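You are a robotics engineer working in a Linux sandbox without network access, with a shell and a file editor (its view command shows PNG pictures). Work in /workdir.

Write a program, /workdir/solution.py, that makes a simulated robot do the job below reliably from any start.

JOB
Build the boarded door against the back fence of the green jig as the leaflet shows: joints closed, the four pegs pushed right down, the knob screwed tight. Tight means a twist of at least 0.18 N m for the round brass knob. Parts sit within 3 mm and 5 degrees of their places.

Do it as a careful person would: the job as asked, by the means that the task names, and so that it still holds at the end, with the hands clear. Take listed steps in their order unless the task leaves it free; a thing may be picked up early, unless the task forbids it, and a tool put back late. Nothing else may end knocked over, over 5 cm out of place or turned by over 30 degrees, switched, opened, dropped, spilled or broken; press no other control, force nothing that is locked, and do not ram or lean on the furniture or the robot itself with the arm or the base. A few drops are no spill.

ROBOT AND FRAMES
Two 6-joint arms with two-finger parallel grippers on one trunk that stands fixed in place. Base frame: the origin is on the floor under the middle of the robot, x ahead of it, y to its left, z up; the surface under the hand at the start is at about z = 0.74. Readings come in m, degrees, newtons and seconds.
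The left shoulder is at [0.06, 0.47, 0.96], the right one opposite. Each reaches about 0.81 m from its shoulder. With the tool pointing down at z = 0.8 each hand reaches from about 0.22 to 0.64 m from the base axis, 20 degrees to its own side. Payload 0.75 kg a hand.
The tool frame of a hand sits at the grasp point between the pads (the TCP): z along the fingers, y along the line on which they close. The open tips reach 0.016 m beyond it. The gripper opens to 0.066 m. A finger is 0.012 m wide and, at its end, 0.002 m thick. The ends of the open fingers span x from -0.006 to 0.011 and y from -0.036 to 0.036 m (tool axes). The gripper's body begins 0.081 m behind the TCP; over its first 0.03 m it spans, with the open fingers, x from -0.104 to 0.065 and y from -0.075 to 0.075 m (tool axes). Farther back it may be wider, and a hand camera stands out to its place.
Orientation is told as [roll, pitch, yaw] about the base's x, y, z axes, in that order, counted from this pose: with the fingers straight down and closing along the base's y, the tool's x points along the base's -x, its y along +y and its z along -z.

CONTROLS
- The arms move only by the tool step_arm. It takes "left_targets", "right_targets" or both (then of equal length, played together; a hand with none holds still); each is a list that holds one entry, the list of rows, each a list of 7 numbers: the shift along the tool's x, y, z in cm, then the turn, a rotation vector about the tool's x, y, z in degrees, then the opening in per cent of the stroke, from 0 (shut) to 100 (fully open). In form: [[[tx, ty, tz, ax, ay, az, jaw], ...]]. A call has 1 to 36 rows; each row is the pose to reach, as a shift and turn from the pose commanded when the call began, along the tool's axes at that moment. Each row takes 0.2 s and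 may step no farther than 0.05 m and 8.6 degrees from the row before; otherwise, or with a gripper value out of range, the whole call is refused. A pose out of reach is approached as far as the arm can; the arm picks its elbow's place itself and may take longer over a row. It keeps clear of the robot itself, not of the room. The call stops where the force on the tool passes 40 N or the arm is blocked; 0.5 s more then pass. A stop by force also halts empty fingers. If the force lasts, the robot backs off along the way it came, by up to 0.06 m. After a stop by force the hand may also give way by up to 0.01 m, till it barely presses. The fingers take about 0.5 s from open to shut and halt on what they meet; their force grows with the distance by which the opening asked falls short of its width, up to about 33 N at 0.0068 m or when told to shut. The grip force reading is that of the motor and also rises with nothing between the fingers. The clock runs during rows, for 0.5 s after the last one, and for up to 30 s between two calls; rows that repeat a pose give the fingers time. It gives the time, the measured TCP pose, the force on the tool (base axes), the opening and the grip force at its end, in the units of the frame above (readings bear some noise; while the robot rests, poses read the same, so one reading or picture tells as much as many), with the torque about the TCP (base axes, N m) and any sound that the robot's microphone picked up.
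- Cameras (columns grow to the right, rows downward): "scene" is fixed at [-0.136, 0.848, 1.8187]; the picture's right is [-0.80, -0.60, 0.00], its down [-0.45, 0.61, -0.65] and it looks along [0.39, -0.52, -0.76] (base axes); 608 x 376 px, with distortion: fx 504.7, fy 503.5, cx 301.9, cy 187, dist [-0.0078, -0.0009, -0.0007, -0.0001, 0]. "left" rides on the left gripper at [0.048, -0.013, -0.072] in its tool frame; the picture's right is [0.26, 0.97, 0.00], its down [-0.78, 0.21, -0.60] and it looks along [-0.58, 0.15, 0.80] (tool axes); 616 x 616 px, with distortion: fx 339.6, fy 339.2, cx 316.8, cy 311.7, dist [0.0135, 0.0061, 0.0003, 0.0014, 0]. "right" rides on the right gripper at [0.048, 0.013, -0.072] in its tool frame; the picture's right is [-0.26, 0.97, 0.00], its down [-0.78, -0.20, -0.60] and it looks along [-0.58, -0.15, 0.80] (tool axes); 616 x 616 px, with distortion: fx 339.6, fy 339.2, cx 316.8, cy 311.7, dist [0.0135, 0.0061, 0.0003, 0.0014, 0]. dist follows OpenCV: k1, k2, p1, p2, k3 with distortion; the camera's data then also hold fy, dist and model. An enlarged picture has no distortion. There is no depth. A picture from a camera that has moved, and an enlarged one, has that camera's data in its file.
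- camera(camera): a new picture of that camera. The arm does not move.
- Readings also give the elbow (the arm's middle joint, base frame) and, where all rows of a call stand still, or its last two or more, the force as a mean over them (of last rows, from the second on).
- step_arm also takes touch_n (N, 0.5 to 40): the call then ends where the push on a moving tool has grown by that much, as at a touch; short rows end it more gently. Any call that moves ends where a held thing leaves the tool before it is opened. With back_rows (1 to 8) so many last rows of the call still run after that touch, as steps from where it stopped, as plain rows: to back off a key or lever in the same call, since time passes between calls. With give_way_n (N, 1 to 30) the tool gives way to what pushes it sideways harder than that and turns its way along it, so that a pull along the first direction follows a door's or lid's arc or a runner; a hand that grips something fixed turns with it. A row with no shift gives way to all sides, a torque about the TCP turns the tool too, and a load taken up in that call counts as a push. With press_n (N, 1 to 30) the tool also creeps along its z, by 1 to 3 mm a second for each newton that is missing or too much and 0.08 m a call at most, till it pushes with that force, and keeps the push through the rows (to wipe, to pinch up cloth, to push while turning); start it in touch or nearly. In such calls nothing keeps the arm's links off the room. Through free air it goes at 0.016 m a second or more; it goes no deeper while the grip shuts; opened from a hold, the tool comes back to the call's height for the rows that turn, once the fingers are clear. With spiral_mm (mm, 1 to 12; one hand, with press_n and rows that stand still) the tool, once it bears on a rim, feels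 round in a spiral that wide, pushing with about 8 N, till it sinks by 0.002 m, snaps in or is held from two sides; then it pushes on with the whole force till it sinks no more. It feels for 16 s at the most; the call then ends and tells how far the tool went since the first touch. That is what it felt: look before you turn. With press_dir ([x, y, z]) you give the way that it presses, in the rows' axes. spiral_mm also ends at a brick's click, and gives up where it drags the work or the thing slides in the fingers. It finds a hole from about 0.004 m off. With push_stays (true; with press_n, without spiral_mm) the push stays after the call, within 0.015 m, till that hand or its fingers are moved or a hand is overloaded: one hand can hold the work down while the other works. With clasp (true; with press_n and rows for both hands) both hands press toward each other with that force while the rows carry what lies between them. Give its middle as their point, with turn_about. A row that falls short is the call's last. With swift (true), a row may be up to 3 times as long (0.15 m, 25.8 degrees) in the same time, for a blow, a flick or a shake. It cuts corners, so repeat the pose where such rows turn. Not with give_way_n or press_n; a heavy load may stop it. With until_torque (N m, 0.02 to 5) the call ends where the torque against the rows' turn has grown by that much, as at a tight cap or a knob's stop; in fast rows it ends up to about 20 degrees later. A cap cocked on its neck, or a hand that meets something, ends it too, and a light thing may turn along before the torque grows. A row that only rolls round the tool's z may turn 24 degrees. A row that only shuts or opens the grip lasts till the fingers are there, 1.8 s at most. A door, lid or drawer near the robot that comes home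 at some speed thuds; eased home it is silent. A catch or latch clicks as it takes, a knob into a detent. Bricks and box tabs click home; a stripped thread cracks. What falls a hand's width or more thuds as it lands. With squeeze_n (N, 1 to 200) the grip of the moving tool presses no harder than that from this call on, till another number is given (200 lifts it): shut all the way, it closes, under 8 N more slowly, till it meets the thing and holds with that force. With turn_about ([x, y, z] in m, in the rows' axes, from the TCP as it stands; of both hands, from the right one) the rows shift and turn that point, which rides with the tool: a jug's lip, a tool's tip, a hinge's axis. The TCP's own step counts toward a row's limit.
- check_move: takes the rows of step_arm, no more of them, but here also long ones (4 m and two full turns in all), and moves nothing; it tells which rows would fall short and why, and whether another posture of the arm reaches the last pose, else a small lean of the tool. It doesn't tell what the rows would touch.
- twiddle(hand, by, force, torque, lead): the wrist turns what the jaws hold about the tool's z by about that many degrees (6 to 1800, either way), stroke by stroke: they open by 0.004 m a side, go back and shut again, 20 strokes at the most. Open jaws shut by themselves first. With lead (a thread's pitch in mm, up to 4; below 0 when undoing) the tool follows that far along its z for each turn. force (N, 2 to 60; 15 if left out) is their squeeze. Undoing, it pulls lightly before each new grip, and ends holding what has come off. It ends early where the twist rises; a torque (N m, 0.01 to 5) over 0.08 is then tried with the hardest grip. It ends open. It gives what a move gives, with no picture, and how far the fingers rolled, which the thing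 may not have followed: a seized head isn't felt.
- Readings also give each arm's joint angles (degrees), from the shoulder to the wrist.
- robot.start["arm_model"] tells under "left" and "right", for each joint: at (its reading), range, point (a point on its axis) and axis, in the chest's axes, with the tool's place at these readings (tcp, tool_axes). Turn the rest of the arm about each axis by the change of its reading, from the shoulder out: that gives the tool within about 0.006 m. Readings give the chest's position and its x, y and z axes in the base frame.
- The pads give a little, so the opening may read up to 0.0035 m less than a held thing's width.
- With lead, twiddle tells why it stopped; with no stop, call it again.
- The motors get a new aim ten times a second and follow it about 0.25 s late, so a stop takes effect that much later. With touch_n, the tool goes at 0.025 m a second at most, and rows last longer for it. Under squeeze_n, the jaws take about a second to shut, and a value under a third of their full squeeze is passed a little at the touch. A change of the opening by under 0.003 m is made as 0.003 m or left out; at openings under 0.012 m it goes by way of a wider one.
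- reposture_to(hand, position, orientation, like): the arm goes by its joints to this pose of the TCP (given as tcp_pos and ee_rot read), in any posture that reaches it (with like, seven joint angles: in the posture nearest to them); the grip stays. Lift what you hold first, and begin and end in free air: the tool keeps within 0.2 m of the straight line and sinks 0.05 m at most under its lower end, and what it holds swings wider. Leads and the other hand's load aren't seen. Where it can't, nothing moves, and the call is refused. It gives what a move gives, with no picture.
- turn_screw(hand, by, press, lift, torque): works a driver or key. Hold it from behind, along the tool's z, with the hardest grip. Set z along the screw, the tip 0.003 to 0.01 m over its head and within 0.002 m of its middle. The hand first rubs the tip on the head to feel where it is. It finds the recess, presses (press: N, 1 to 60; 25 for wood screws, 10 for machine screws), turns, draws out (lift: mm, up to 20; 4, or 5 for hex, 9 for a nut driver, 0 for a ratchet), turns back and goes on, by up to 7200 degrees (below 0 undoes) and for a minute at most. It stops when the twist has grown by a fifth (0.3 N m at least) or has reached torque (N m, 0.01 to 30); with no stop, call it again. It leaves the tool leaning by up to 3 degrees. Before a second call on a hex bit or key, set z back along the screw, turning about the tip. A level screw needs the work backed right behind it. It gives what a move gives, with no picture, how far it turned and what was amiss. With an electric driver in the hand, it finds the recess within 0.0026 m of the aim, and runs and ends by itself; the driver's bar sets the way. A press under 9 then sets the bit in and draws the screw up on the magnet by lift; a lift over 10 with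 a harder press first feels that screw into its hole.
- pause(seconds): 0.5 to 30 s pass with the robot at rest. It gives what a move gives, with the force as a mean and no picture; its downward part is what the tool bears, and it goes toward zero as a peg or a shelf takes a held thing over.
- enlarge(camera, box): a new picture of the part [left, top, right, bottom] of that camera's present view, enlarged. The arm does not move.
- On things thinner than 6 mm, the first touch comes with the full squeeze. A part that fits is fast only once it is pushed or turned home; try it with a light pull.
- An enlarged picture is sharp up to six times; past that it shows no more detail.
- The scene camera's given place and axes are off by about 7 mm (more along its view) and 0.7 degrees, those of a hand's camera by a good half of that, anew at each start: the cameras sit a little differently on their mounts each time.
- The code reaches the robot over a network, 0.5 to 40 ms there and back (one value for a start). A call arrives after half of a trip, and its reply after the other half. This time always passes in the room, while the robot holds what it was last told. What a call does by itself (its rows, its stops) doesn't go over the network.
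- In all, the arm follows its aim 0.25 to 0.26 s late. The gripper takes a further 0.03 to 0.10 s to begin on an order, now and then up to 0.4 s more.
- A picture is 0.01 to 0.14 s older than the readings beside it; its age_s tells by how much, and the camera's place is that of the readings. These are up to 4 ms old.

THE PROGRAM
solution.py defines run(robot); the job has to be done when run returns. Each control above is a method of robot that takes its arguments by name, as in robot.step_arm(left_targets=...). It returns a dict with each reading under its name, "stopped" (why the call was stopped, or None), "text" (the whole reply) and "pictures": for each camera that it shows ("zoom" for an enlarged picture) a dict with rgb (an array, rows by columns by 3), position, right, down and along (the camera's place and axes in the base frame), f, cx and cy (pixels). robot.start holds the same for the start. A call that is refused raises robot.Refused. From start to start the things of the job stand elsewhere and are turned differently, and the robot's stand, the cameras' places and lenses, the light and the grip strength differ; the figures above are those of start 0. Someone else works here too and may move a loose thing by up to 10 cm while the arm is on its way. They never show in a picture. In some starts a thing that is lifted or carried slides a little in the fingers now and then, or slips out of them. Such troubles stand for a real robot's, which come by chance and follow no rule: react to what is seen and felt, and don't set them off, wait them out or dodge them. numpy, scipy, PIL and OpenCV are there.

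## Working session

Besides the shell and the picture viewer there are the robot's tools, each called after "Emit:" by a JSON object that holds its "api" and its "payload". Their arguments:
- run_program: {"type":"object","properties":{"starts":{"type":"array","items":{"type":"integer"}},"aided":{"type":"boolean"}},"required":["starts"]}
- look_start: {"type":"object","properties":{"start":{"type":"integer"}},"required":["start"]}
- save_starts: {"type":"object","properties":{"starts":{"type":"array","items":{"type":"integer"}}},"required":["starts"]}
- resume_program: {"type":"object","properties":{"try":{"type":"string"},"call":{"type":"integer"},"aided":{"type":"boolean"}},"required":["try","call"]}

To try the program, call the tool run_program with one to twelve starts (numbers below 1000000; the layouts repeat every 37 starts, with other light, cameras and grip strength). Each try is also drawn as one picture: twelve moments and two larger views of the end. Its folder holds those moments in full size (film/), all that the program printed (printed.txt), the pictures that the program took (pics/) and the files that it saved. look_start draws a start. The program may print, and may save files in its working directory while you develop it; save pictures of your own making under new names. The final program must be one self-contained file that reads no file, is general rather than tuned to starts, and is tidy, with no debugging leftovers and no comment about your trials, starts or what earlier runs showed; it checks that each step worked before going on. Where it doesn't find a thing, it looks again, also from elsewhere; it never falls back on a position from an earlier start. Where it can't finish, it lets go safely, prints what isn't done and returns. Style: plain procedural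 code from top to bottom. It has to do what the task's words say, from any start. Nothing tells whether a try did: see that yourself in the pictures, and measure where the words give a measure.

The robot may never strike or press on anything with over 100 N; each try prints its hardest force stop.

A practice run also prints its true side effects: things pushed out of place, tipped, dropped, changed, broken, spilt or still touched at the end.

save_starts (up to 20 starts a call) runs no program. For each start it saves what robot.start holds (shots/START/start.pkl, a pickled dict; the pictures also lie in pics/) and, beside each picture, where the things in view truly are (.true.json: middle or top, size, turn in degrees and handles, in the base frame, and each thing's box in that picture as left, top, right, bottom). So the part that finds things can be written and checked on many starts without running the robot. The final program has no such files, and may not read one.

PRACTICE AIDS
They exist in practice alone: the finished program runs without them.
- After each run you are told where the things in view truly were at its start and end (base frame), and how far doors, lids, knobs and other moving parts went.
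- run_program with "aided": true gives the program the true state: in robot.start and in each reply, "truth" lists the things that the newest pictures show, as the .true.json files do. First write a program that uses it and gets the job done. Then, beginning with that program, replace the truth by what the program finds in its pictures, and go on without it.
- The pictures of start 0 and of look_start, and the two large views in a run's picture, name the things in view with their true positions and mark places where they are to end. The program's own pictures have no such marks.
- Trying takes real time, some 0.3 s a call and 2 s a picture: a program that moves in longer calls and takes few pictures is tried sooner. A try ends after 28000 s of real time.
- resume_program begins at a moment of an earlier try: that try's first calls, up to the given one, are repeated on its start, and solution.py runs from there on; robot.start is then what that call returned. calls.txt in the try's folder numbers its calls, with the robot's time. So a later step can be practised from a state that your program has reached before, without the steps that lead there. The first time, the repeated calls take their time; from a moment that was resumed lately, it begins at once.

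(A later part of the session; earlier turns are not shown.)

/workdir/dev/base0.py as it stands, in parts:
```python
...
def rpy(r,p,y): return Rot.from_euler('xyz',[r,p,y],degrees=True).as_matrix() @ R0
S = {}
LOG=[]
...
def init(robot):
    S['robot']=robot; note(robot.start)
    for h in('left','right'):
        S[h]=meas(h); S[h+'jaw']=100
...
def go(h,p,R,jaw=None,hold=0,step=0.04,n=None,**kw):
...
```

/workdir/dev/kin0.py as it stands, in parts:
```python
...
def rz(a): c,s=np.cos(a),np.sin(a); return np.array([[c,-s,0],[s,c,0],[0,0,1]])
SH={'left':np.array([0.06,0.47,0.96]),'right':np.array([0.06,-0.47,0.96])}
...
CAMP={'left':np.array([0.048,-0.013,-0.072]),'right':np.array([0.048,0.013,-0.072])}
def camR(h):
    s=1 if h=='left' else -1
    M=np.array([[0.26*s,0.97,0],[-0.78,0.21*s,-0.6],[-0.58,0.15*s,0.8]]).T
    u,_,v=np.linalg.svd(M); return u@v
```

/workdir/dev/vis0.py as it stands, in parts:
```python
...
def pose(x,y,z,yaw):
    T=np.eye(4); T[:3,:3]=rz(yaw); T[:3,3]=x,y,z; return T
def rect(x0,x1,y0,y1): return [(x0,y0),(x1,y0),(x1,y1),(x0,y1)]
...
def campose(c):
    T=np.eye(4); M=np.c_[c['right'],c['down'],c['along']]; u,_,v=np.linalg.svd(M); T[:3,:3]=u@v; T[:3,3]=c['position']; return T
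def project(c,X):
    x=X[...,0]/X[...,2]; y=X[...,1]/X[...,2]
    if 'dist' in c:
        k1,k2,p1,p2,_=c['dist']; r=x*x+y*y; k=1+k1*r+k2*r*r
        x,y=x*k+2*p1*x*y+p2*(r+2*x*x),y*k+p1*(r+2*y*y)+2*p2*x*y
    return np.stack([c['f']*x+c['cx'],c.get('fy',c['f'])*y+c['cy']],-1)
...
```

View /workdir/pics/a.png

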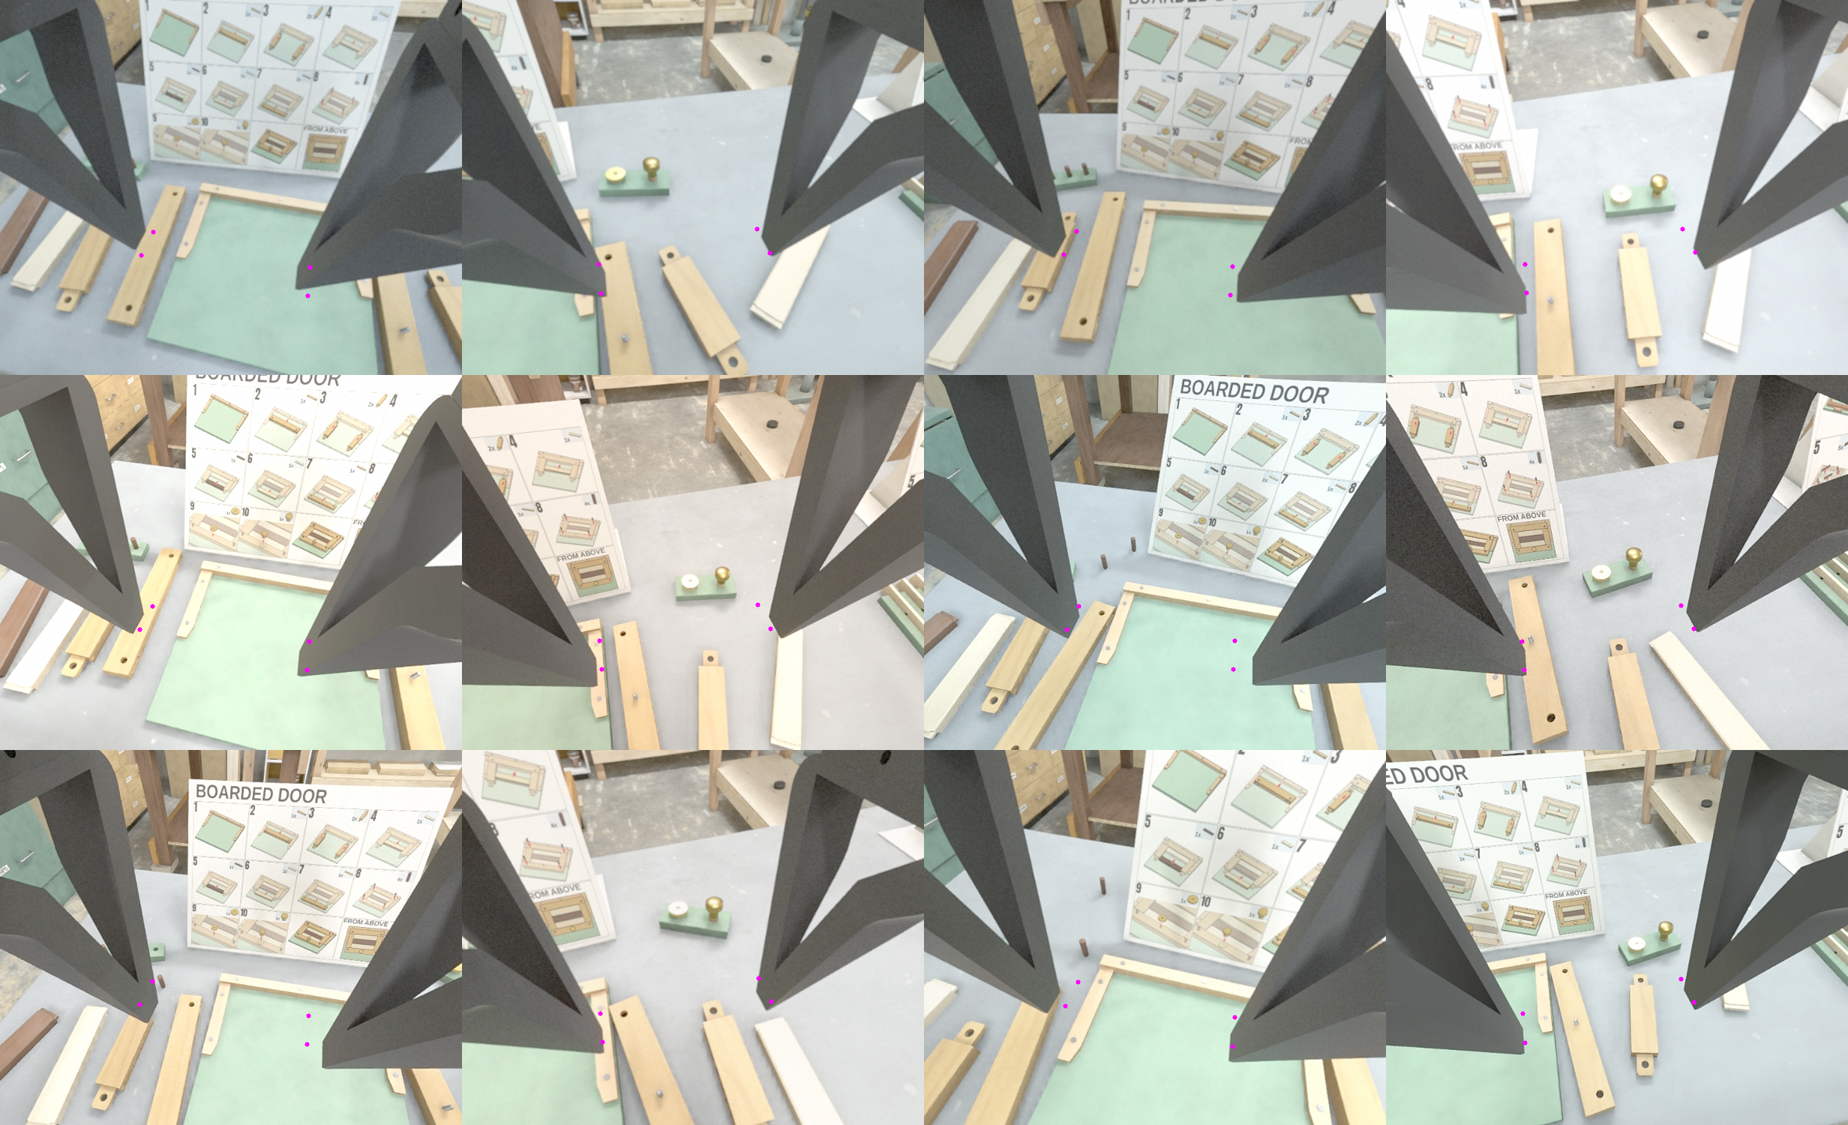

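```bash
cd /workdir; cat > dev/e3.py <<'EOF'
def logged(h,p,R,tag,**kw):
    r=go(h,p,R,**kw)
    LOG.append(dict(h=h,tag=tag,p=np.array(p),R=R,r={k:v for k,v in r.items() if k!='pictures'}))
    return r
def pic(h,tag='pic',box=None):
    r=S['robot'].camera(camera=h) if box is None else S['robot'].enlarge(camera=h,box=box)
    LOG.append(dict(h=h,tag=tag,box=box,pic=r['pictures'][h if box is None else 'zoom'],r={k:v for k,v in S['last'].items() if k!='pictures'}))
def run(robot):
    init(robot)
    go('right',[0.4,-0.35,0.95],rpy(0,0,0))
    for h,s in (('left',1),('right',-1)):
        p=[0.42,0.08,0.84] if h=='left' else [0.42,-0.35,0.84]
        for j in (100,75,50,25,15,0):
            logged(h,p,rpy(0,10,0),'pose',jaw=j,hold=2); pic(h,'f')
            if j in(100,15,0): pic(h,'z',[170,120,470,420])
    # look at the left gripper from the right camera
    go('left',[0.40,0.06,0.85],rpy(0,0,0),jaw=60)
    go('right',[0.40,-0.12,0.87],rpy(45,0,0)@Rot.from_euler('z',-90,degrees=True).as_matrix(),jaw=100)
    pic('right','side'); pic('right','side',[200,150,450,400])
    go('left',[0.40,0.06,0.85],rpy(0,0,90))
    pic('right','side'); pic('right','side',[200,150,450,400])
    go('right',[0.40,-0.3,0.95],rpy(0,0,0))
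    print('press down')
    go('left',[0.45,0.12,0.80],rpy(0,0,0),jaw=0)
    for z in (0.775,0.77,0.765,0.76,0.75,0.74,0.73,0.72,0.74,0.76,0.78): logged('left',[0.45,0.12,z],rpy(0,0,0),'down',hold=1)
    print('press forward')
    for x in (0.55,0.57,0.58,0.59,0.60,0.61,0.62,0.63,0.64,0.62,0.60,0.58): logged('left',[x,0.12,0.775],rpy(0,-35,0),'fwd',hold=1)
    go('left',[0.45,0.12,0.85],rpy(0,0,0),jaw=0)
    pickle.dump(LOG,open('log.pkl','wb'))
EOF
cat dev/base0.py dev/kin0.py dev/e3.py > solution.py
```

```text
(no output)
```

Emit:
{"api": "run_program", "payload": {"starts": [0]}}

```text
start 0: the program ran to its end; ended at 56 s after 64 calls; force stops 1, the hardest at 42 N; side effects: none; picture: runs/005_start0/film.png
truly, at the start (base frame, m): plain stile middle [0.47, 0.273, 0.75], turned 2.0 degrees; studded stile middle [0.416, -0.109, 0.758], turned 3.0 degrees; door rail middle [0.427, 0.367, 0.75], turned -85.0 degrees; door rail middle [0.439, -0.198, 0.75], turned -76.0 degrees; pale door board middle [0.45, 0.437, 0.748], turned -2.0 degrees; dark door board middle [0.456, 0.523, 0.748], turned 10.0 degrees; pale door board middle [0.461, -0.344, 0.748], turned 129.0 degrees; walnut peg middle [0.635, 0.482, 0.764], turned -92.0 degrees; walnut peg middle [0.634, 0.448, 0.764], turned -92.0 degrees; walnut peg middle [0.633, 0.414, 0.764], turned -92.0 degrees; walnut peg middle [0.632, 0.38, 0.764], turned -92.0 degrees; brass knob rose middle [0.677, -0.125, 0.768], turned -101.0 degrees; round brass knob middle [0.665, -0.183, 0.781], turned -101.0 degrees; knob block middle [0.671, -0.154, 0.755], turned -101.0 degrees
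truly, at the end (base frame, m): plain stile middle [0.47, 0.273, 0.75], turned 2.0 degrees; studded stile middle [0.416, -0.109, 0.758], turned 3.0 degrees; door rail middle [0.427, 0.367, 0.75], turned -85.0 degrees; door rail middle [0.439, -0.198, 0.75], turned -76.0 degrees; pale door board middle [0.45, 0.437, 0.748], turned -2.0 degrees; dark door board middle [0.456, 0.523, 0.748], turned 10.0 degrees; pale door board middle [0.461, -0.344, 0.748], turned 129.0 degrees; walnut peg middle [0.635, 0.482, 0.764], turned -92.0 degrees; walnut peg middle [0.634, 0.448, 0.764], turned -92.0 degrees; walnut peg middle [0.633, 0.414, 0.764], turned -92.0 degrees; walnut peg middle [0.632, 0.38, 0.764], turned -92.0 degrees; round brass knob middle [0.665, -0.183, 0.781], turned -101.0 degrees; leaflet middle [0.788, 0.163, 0.873], turned -85.0 degrees; knob block middle [0.671, -0.154, 0.755], turned -101.0 degrees; short lattice strip middle [0.465, -0.614, 0.758], turned 0.0 degrees; peg block middle [0.634, 0.431, 0.749], turned -92.0 degrees
-0.04, -0.03] op 0.0 stopped in row 2 (left hand): the force on the tool passed its limit at 42 N (the readings are from after the stop); the commanded pose is now the measured one [] 0.9s
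left cmd [0.45 0.12 0.72] err mm [ 1.8 -8.6 46. ] rot [-1.1 -1.  -0.4] F [-2.8, 1.9, 9.1] M [0.13, 0.15, -0.05] op 0.0003 None [] 0.9s
left cmd [0.45 0.12 0.74] err mm [-1.7 -5.6 26.5] rot [-0.2 -0.1 -0.4] F [5.9, -5.4, -3.3] M [-0.02, -0.01, -0.01] op 0.0 None [] 0.9s
left cmd [0.45 0.12 0.76] err mm [-2.2 -5.3 27.3] rot [-0.3 -0.1 -0.4] F [5.7, -6.1, -2.8] M [-0.07, -0.01, -0.01] op 0.0 None [] 1.5s
left cmd [0.45 0.12 0.78] err mm [-4.7 -3.  25.5] rot [ 0.1  0.3 -0.4] F [1.2, -2.2, -3.5] M [-0.08, -0.02, 0.0] op 0.0 None [] 0.8s
press forward
left cmd [0.55  0.12  0.775] err mm [ 4.4 -2.7 42.8] rot [-1.1 -0.7  0.5] F [0.6, 0.1, 1.4] M [0.01, 0.08, 0.01] op 0.0 None [] 1.8s
left cmd [0.57  0.12  0.775] err mm [-0.9 -4.9 39.4] rot [-0.9 -0.4  0.1] F [-6.4, 6.3, 1.7] M [-0.01, -0.05, -0.04] op 0.0 None [] 0.8s
left cmd [0.58  0.12  0.775] err mm [-1.8 -5.9 39.1] rot [-0.9 -0.4 -0. ] F [-7.0, 5.7, 1.6] M [-0.01, -0.05, 0.0] op 0.0 None [] 0.7s
left cmd [0.59  0.12  0.775] err mm [-1.8 -5.7 39.4] rot [-0.9 -0.4 -0. ] F [-6.5, 6.9, 1.6] M [-0.03, -0.03, -0.01] op 0.0 None [] 1.6s
left cmd [0.6   0.12  0.775] err mm [-1.7 -6.2 38.9] rot [-0.9 -0.3 -0. ] F [-7.4, 6.2, 2.0] M [-0.04, -0.06, 0.0] op 0.0 None [] 0.9s
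left cmd [0.61  0.12  0.775] err mm [-2.1 -6.9 39.2] rot [-0.9 -0.3 -0. ] F [-8.2, 6.8, 0.3] M [-0.04, -0.05, 0.02] op 0.0 None [] 0.8s
left cmd [0.62  0.12  0.775] err mm [-2.1 -6.2 40.1] rot [-0.9 -0.3 -0. ] F [-7.9, 7.3, 1.8] M [0.01, -0.05, 0.0] op 0.0 None [] 0.8s
left cmd [0.63  0.12  0.775] err mm [-2.4 -6.2 39.2] rot [-0.8 -0.2  0. ] F [-9.7, 6.5, 0.7] M [-0.02, -0.03, -0.02] op 0.0 None [] 0.8s
left cmd [0.64  0.12  0.775] err mm [-1.9 -6.2 39.5] rot [-0.9 -0.2 -0. ] F [-10.0, 6.9, 1.2] M [-0.04, -0.11, 0.02] op 0.0 None [] 1.0s
left cmd [0.62  0.12  0.775] err mm [-0.1 -1.1 23.8] rot [-0.1  0.7  0.3] F [9.8, -7.7, -2.9] M [0.03, 0.12, 0.04] op 0.0 None [] 1.5s
left cmd [0.6   0.12  0.775] err mm [ 0.  -2.2 25.4] rot [-0.1  0.5  0.1] F [8.7, -6.4, -2.9] M [0.03, 0.05, -0.01] op 0.0 None [] 0.9s
left cmd [0.58  0.12  0.775] err mm [ 0.1 -1.5 26.1] rot [-0.2  0.5  0.3] F [7.3, -7.3, -3.2] M [0.08, 0.1, 0.01] op 0.0 None [] 1.0s
left cmd [0.45 0.12 0.85] err mm [ 0.5  1.6 25. ] rot [ 0.3 -0.1  0.2] F [1.2, -0.4, -2.9] M [0.05, -0.02, 0.05] op 0.0 None [] 1.4s
```

```bash
cd /workdir; grep -A8 "press down" runs/005_start0/printed.txt | cut -c1-200; python3 -c "
import pickle,numpy as np
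from PIL import Image
L=[e for e in pickle.load(open('runs/005_start0/log.pkl','rb')) if 'pic' in e]
print([(e['tag'],e['r'][e['h']+'_opening']) for e in L])
ims=[(255*(e['pic']['rgb'][::-1,::-1]/255.)**.6).astype(np.uint8) for e in L]
sel=[0,3,5,7,1,6,8,17,18,19,20,21]
Image.fromarray(np.vstack([np.hstack([ims[i] for i in sel[k:k+4]]) for k in(0,4,8)])).resize((1800,1350)).save('pics/a.png')
print({k:v for k,v in L[1]['pic'].items() if k!='rgb'})
"
```

```text
press down
left cmd [0.45 0.12 0.8 ] err mm [ 0.4 -4.8  5.3] rot [-0.5 -0.1 -0. ] F [0.2, -0.9, 1.6] M [0.07, 0.0, 0.02] op 0.0 None [] 3.0s
left cmd [0.45  0.12  0.775] err mm [ 1.  -5.2  6.7] rot [-0.7 -0.4 -0.1] F [0.8, -0.9, 1.3] M [0.1, 0.0, 0.01] op 0.0 None [] 0.8s
left cmd [0.45 0.12 0.77] err mm [ 1.2 -5.   7. ] rot [-0.8 -0.5 -0.1] F [0.4, -0.5, 2.1] M [0.08, 0.01, 0.04] op 0.0 None [] 0.8s
left cmd [0.45  0.12  0.765] err mm [ 0.5 -4.7  5.5] rot [-0.6 -0.3 -0.1] F [-0.8, 0.5, 2.1] M [0.08, 0.01, 0.06] op 0.0 None [] 0.9s
left cmd [0.45 0.12 0.76] err mm [ 1.  -4.9  6.3] rot [-0.7 -0.4 -0. ] F [0.1, 0.2, 4.5] M [0.1, 0.04, 0.05] op 0.0 None [] 1.5s
left cmd [0.45 0.12 0.75] err mm [ 1.3 -4.9 16. ] rot [-0.8 -0.5 -0. ] F [-7.4, 5.9, 16.5] M [0.19, 0.11, 0.04] op 0.0 None [] 0.8s
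left cmd [0.45 0.12 0.74] err mm [ 1.5 -4.9 25.8] rot [-0.8 -0.5 -0. ] F [-12.8, 11.7, 27.7] M [0.3, 0.19, 0.04] op 0.0 None [] 0.9s
left cmd [0.45 0.12 0.73] err mm [ 1.1 -8.2 36.5] rot [-1.  -0.8 -0.4] F [0.2, -0.6, 0.5] M [-0.04, -0.04, -0.03] op 0.0 stopped in row 2 (left hand): the force on the tool passed its limit at 42 N (t
[('f', 0.0661), ('z', 0.0661), ('f', 0.0499), ('f', 0.0331), ('f', 0.0171), ('f', 0.0099), ('z', 0.0099), ('f', 0.0), ('z', 0.0), ('f', 0.0661), ('z', 0.0661), ('f', 0.0499), ('f', 0.0331), ('f', 0.0171), ('f', 0.0099), ('z', 0.0099), ('f', 0.0), ('z', 0.0), ('side', 0.0658), ('side', 0.0658), ('side', 0.0658), ('side', 0.0658)]
{'position': array([0.3821, 0.0669, 0.9213]), 'right': array([-0.2509,  0.9669,  0.0463]), 'down': array([0.8679, 0.2036, 0.4531]), 'along': array([ 0.4287,  0.1539, -0.8903]), 'f': 698.8, 'cx': 301.9, 'cy': 393.2, 'age_s': 0.117}
```

View /workdir/pics/a.png

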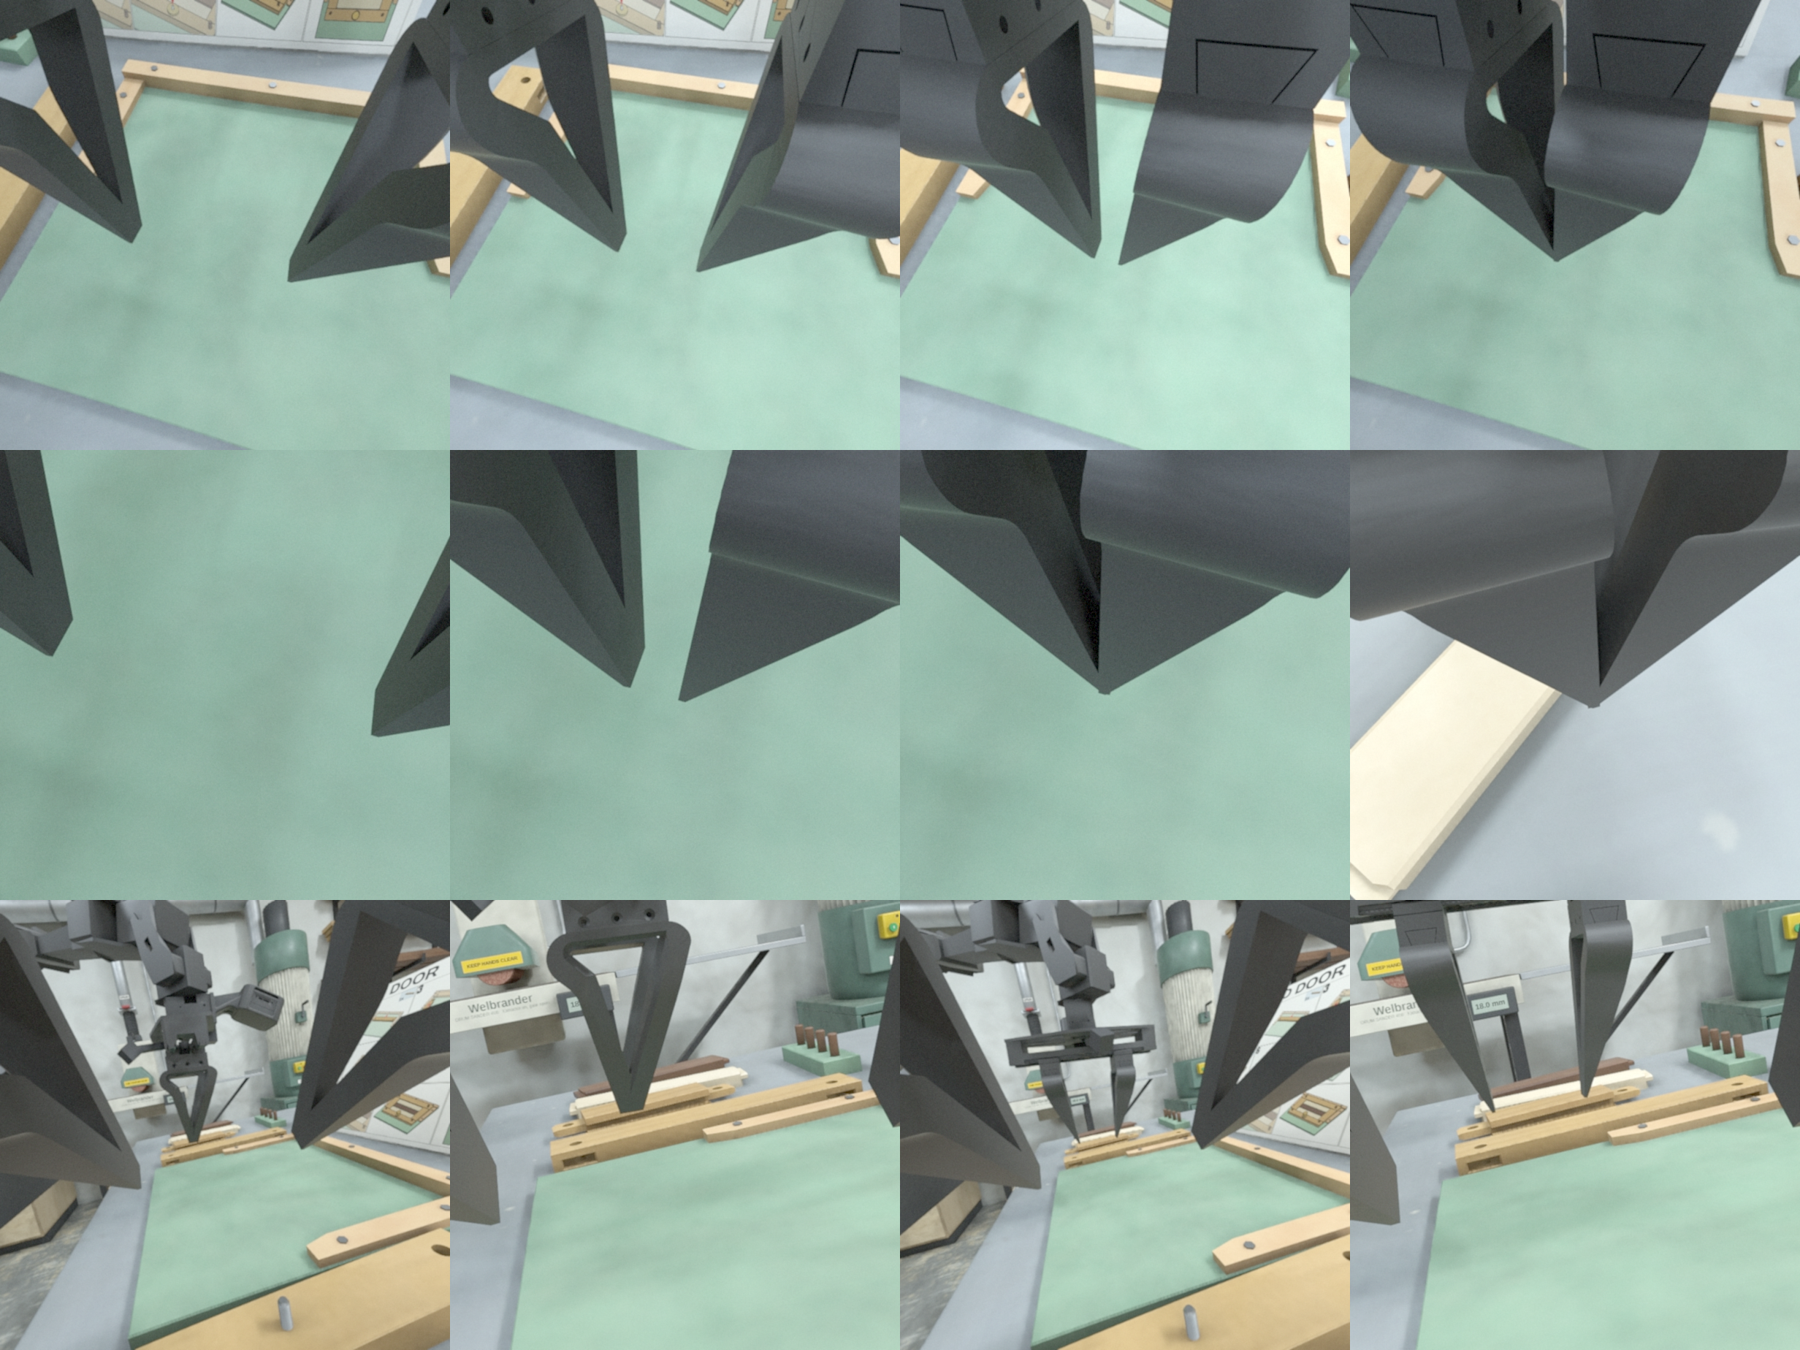

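```bash
cd /workdir; cat > dev/a7.py <<'EOF'
for f in('base0','kin0','vis0'): exec(open(f'dev/{f}.py').read())
from PIL import Image
import json
np.set_printoptions(precision=3,suppress=True,linewidth=160)
ims=[];J=[]
xs=np.arange(0.15,0.9,0.003); ys=np.arange(-0.62,0.72,0.003)
X,Y=np.meshgrid(xs[::-1],ys[::-1],indexing='ij')
for i in range(20):
    s=pickle.load(open(f'shots/{i}/start.pkl','rb'))
    c=s['pictures']['scene']; uv=project(c,xf(inv(campose(c)),np.stack([X,Y,0*X+.752],-1))).astype(np.float32)
    im=cv2.remap(c['rgb'],uv[...,0],uv[...,1],cv2.INTER_LINEAR); f=im.astype(float)+1
    g=((f[...,1]/f[...,0]>1.12)&(f[...,1]/f[...,2]>1.07)&(f[...,1]>90)&(abs(Y-.04)<.28)&(X<.7)).astype(np.uint8)
    best=(-1,)
    for a in range(-14,15,1):
        k=np.zeros((131,131),np.float32); P=np.array(rect(-.13,.13,-.14,.14))@rz(np.radians(a))[:2,:2].T
        cv2.fillConvexPoly(k,np.round((65-P[:,::-1]/.003)*16).astype(np.int32),1,cv2.LINE_8,4)
        sc=cv2.filter2D(g.astype(np.float32)-0.3*((g==0)&(f.max(2)>110)),cv2.CV_32F,k); m=np.unravel_index(sc.argmax(),sc.shape)
        if sc[m]>best[0]: best=(sc[m],X[m]+.13*np.cos(np.radians(a)),Y[m]+.13*np.sin(np.radians(a)),a)
    T=pose(best[1],best[2],0,np.radians(best[3])); J.append(best[1:])
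    d=lambda h,x,y: np.linalg.norm((xf(T,np.array([x,y,0]))-SH[h])[:2])
    print(i,np.array(best[1:]),'stud L %.3f R %.3f'%(d('left',-.18,0),d('right',-.18,0)),'far holes %.3f %.3f'%(d('left',-.025,.11),d('right',-.025,-.11)),'front %.3f %.3f'%(d('left',-.22,0),d('right',-.22,0)))
    im=np.ascontiguousarray(im); P=xf(T,np.c_[rect(-.26,0,-.131,.131),np.zeros(4)]); cv2.polylines(im,[np.c_[(ys[-1]-P[:,1])/.003,(xs[-1]-P[:,0])/.003].astype(np.int32)],True,(255,0,255)); ims.append(im)
pickle.dump(J,open('dev/jigs.pkl','wb'))
Image.fromarray(np.vstack([np.hstack(ims[k:k+4]) for k in range(0,20,4)])).save('pics/a.png')
EOF
python3 dev/a7.py
```

```text
0 [0.601 0.091 0.   ] stud L 0.523 R 0.667 far holes 0.582 0.685 front 0.497 0.646
1 [ 0.589 -0.009  1.   ] stud L 0.595 R 0.576 far holes 0.623 0.616 front 0.573 0.552
2 [ 0.529 -0.036  1.   ] stud L 0.585 R 0.519 far holes 0.594 0.551 front 0.567 0.497
3 [ 0.541  0.101 -1.   ] stud L 0.474 R 0.648 far holes 0.526 0.647 front 0.449 0.631
4 [ 0.529  0.092 -1.   ] stud L 0.474 R 0.635 far holes 0.520 0.632 front 0.450 0.618
5 [0.538 0.147 1.   ] stud L 0.442 R 0.683 far holes 0.499 0.681 front 0.416 0.665
6 [ 0.544 -0.052 -1.   ] stud L 0.602 R 0.519 far holes 0.618 0.551 front 0.582 0.497
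7 [ 0.583  0.092 -1.   ] stud L 0.508 R 0.661 far holes 0.567 0.671 front 0.482 0.642
8 [ 0.535  0.044 -1.   ] stud L 0.516 R 0.595 far holes 0.551 0.603 front 0.493 0.577
9 [ 0.595 -0.016 -1.   ] stud L 0.600 R 0.579 far holes 0.635 0.614 front 0.576 0.556
10 [0.649 0.04  0.   ] stud L 0.593 R 0.654 far holes 0.648 0.691 front 0.567 0.629
11 [0.496 0.079 0.   ] stud L 0.467 R 0.606 far holes 0.498 0.601 front 0.447 0.590
12 [ 0.598 -0.042  1.   ] stud L 0.627 R 0.556 far holes 0.650 0.605 front 0.606 0.530
13 [ 0.535 -0.006  1.   ] stud L 0.562 R 0.547 far holes 0.579 0.574 front 0.543 0.526
14 [ 0.613 -0.054  1.   ] stud L 0.646 R 0.557 far holes 0.670 0.612 front 0.624 0.530
15 [0.58  0.018 1.   ] stud L 0.568 R 0.592 far holes 0.600 0.624 front 0.545 0.570
16 [0.658 0.015 1.   ] stud L 0.620 R 0.638 far holes 0.667 0.686 front 0.594 0.612
17 [ 0.598 -0.012  1.   ] stud L 0.603 R 0.579 far holes 0.632 0.621 front 0.580 0.555
18 [0.595 0.009 1.   ] stud L 0.584 R 0.594 far holes 0.618 0.631 front 0.561 0.570
19 [ 0.544 -0.007 -1.   ] stud L 0.563 R 0.556 far holes 0.589 0.578 front 0.542 0.536
```

View /workdir/pics/a.png

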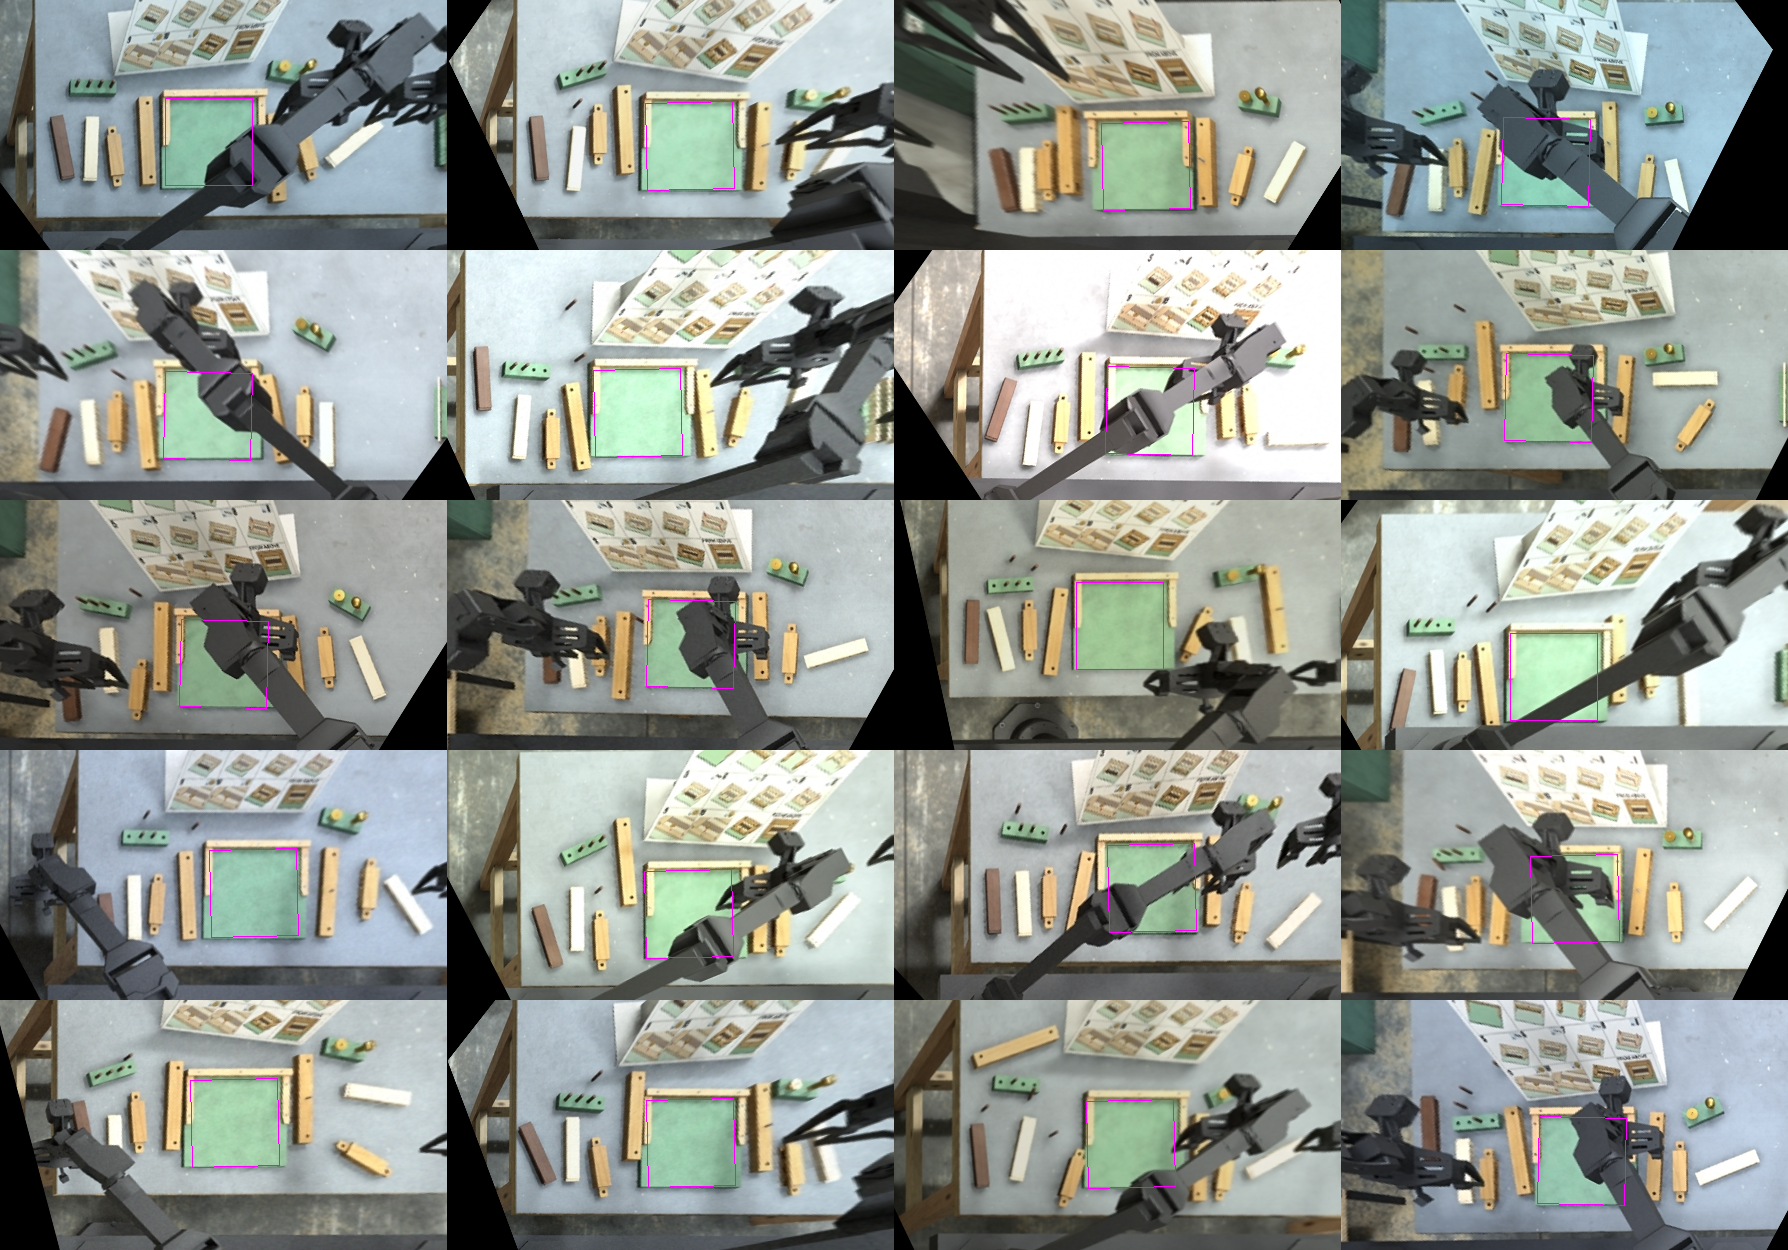

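```bash
cd /workdir; cat > dev/a8.py <<'EOF'
for f in('base0','kin0','vis0'): exec(open(f'dev/{f}.py').read())
from PIL import Image
from scipy.optimize import least_squares
from scipy.ndimage import map_coordinates
np.set_printoptions(precision=2,suppress=True,linewidth=160)
def T4(p,R): T=np.eye(4); T[:3,:3]=R; T[:3,3]=p; return T
V=[]
def sdf(c):
    v=cv2.GaussianBlur(c['rgb'],(0,0),.7).max(2)
    d=(v<85).astype(np.uint8); d=cv2.morphologyEx(d,cv2.MORPH_OPEN,np.ones((2,2)),anchor=(0,0)) if 0 else d
    return cv2.GaussianBlur(np.where(d>0,.5-cv2.distanceTransform(d,2,5),cv2.distanceTransform(1-d,2,5)-.5),(0,0),.7)
for e in pickle.load(open('runs/005_start0/log.pkl','rb')):
    if e['tag'] in('f','z') and e['r'][e['h']+'_opening']>0.005: V.append((int(e['h']=='right'),e['h'],e['r'][e['h']+'_opening'],e['pic'],sdf(e['pic'])))
n=2
for i in range(1,20):
    s=pickle.load(open(f'shots/{i}/start.pkl','rb'))
    for h in('left','right'): V.append((n,h,s[h+'_opening'],s['pictures'][h],sdf(s['pictures'][h]))); n+=1
# tip quad, quad at z=-24 : inner-front, inner-rear, outer-rear, outer-front
def quad(f):
    xf0,xr0,yi0,t0,a,b,c,d,e,g,k=f
    return np.array([[xf0,yi0,16],[xr0,yi0,16],[xr0,yi0+t0,16],[xf0,yi0+t0,16]])/1e3,np.array([[a,b,-24],[c,d,-24],[e,g,-24],[a,k,-24]])/1e3
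f0=np.array([-5,6,0,1.5,-17,3,20,3,20,12,12.])
def sil(f,op,eye,sel=None):
    A,B=quad(f); out=[]; S_=[]
    for s in(1,-1):
        a=(A+[0,op/2,0])*[1,s,1]; b=(B+[0,op/2,0])*[1,s,1]; cen=(a+b).mean(0)/2
        fr=[]
        for i in range(4):
            nn=np.cross(a[(i+1)%4]-b[i],b[(i+1)%4]-a[i]); nn*=np.sign(nn@((a[i]+b[i]+a[(i+1)%4]+b[(i+1)%4])/4-cen)); fr.append(nn@(eye-a[i])>0)
        ks=[(i,0) for i in range(4) if fr[i]!=fr[i-1]]+([(0,1)] if fr[0] else [])
        if sel is not None: ks=sel[len(S_)]
        S_.append(ks)
        for i,t in ks:
            w=np.linspace(.04,1 if i in(0,3) else .62,10)[:,None] if not t else np.linspace(.2,.8,4)[:,None]
            out.append(a[i]+(b[i]-a[i])*w if not t else a[0]+(a[1]-a[0])*w)
    return np.vstack(out),S_
def mount(h,m): return T4(CAMP[h]+m[:3]/1e3,camR(h)@Rot.from_rotvec(m[3:],degrees=True).as_matrix())
def r1(v,f,m,sel):
    M=mount(v[1],m); P,_=sil(f,v[2],M[:3,3],sel); uv=project(v[3],xf(inv(M),P))
    return map_coordinates(v[4],uv[:,::-1].T,order=1,mode='nearest')*339/v[3]['f']*((uv>0)&(uv<615)).all(1)
m=np.zeros((n,6)); f=f0.copy()
for it,fs in enumerate((8,4,2,1,.5)):
    sels=[sil(f,v[2],mount(v[1],m[v[0]])[:3,3])[1] for v in V]
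    def res(x):
        f=x[:11]; m=x[11:].reshape(-1,6)
        return np.concatenate([r1(v,f,m[v[0]],s) for v,s in zip(V,sels)]+[(m/[4,4,4,.3,.3,.3]).ravel()*.5,(f-f0)/20])
    rows=[len(r1(v,f,m[v[0]],s)) for v,s in zip(V,sels)]; sp=np.zeros((sum(rows)+6*n+11,11+6*n)); k=0
    for v,r in zip(V,rows): sp[k:k+r,:11]=1; sp[k:k+r,11+6*v[0]:17+6*v[0]]=1; k+=r
    sp[k:k+6*n,11:]=np.eye(6*n); sp[-11:,:11]=np.eye(11)
    s=least_squares(res,np.r_[f,m.ravel()],jac_sparsity=sp,loss='cauchy' if it>1 else 'soft_l1',f_scale=fs,max_nfev=30,diff_step=None,x_scale='jac'); f=s.x[:11]; m=s.x[11:].reshape(-1,6)
    print(f,np.median(np.abs(s.fun)))
print(m[:2],m.mean(0),m.std(0)); print(np.array([np.median(np.abs(r1(v,f,m[v[0]],s))) for v,s in zip(V,sels)]))
ims=[]
for k in(0,1,3,4,6,7,10,13,16,19,20,23):
    v=V[k]; im=np.ascontiguousarray((255*(v[3]['rgb']/255.)**.6).astype(np.uint8)); M=mount(v[1],m[v[0]])
    for u,w in project(v[3],xf(inv(M),sil(f,v[2],M[:3,3])[0])): cv2.circle(im,(int(u*16),int(w*16)),32,(255,0,255),-1,cv2.LINE_AA,4)
    ims.append(im[::-1,::-1][:500])
Image.fromarray(np.vstack([np.hstack(ims[k:k+4]) for k in(0,4,8)])).resize((1848,1125)).save('pics/a.png')
EOF
time python3 dev/a8.py
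```

```text
[ -2.82   6.71  -0.03   1.75 -13.06   2.06  26.12   3.75  19.87   6.17  12.  ] 0.8985565304756165
[ -2.93   6.92   0.02   0.89 -12.81   1.97  20.49   2.95  24.78   5.52  12.  ] 0.6598376035690308
[ -2.9    6.84   0.     0.77 -13.     2.01  18.96   3.74  19.93   4.39  12.  ] 0.530094563961029
[ -2.9    6.85   0.01   0.77 -13.01   2.01  18.98   3.78  19.94   4.38  12.  ] 0.5085016489028931
[ -2.88   6.84   0.02   0.76 -13.01   2.    17.82   3.82  19.94   4.39  12.  ] 0.4741770923137665
[[ 1.08 -0.63 -2.72  1.61 -1.23 -0.8 ]
 [ 0.98  0.15 -1.65 -0.06  0.41  0.36]] [-0.15 -0.04 -0.85 -0.43  0.22  0.12] [2.52 1.   3.8  0.98 1.09 0.67]
[2.23 1.66 0.95 0.78 0.75 0.84 1.14 0.68 0.65 0.38 0.6  1.84 1.98 1.74 0.55 0.42 0.4  1.05 0.82 0.28 0.35 0.27 0.41 0.37 0.31 0.41 0.39 0.34 0.73 0.27 0.22
 0.3  0.62 0.36 0.2  1.41 0.46 0.39 0.51 0.4  0.41 0.46 0.56 0.31 0.32 0.35 0.23 0.4  0.52 0.51 0.55 0.28]
real	0m52.515s
user	0m51.893s
sys	0m0.528s
```

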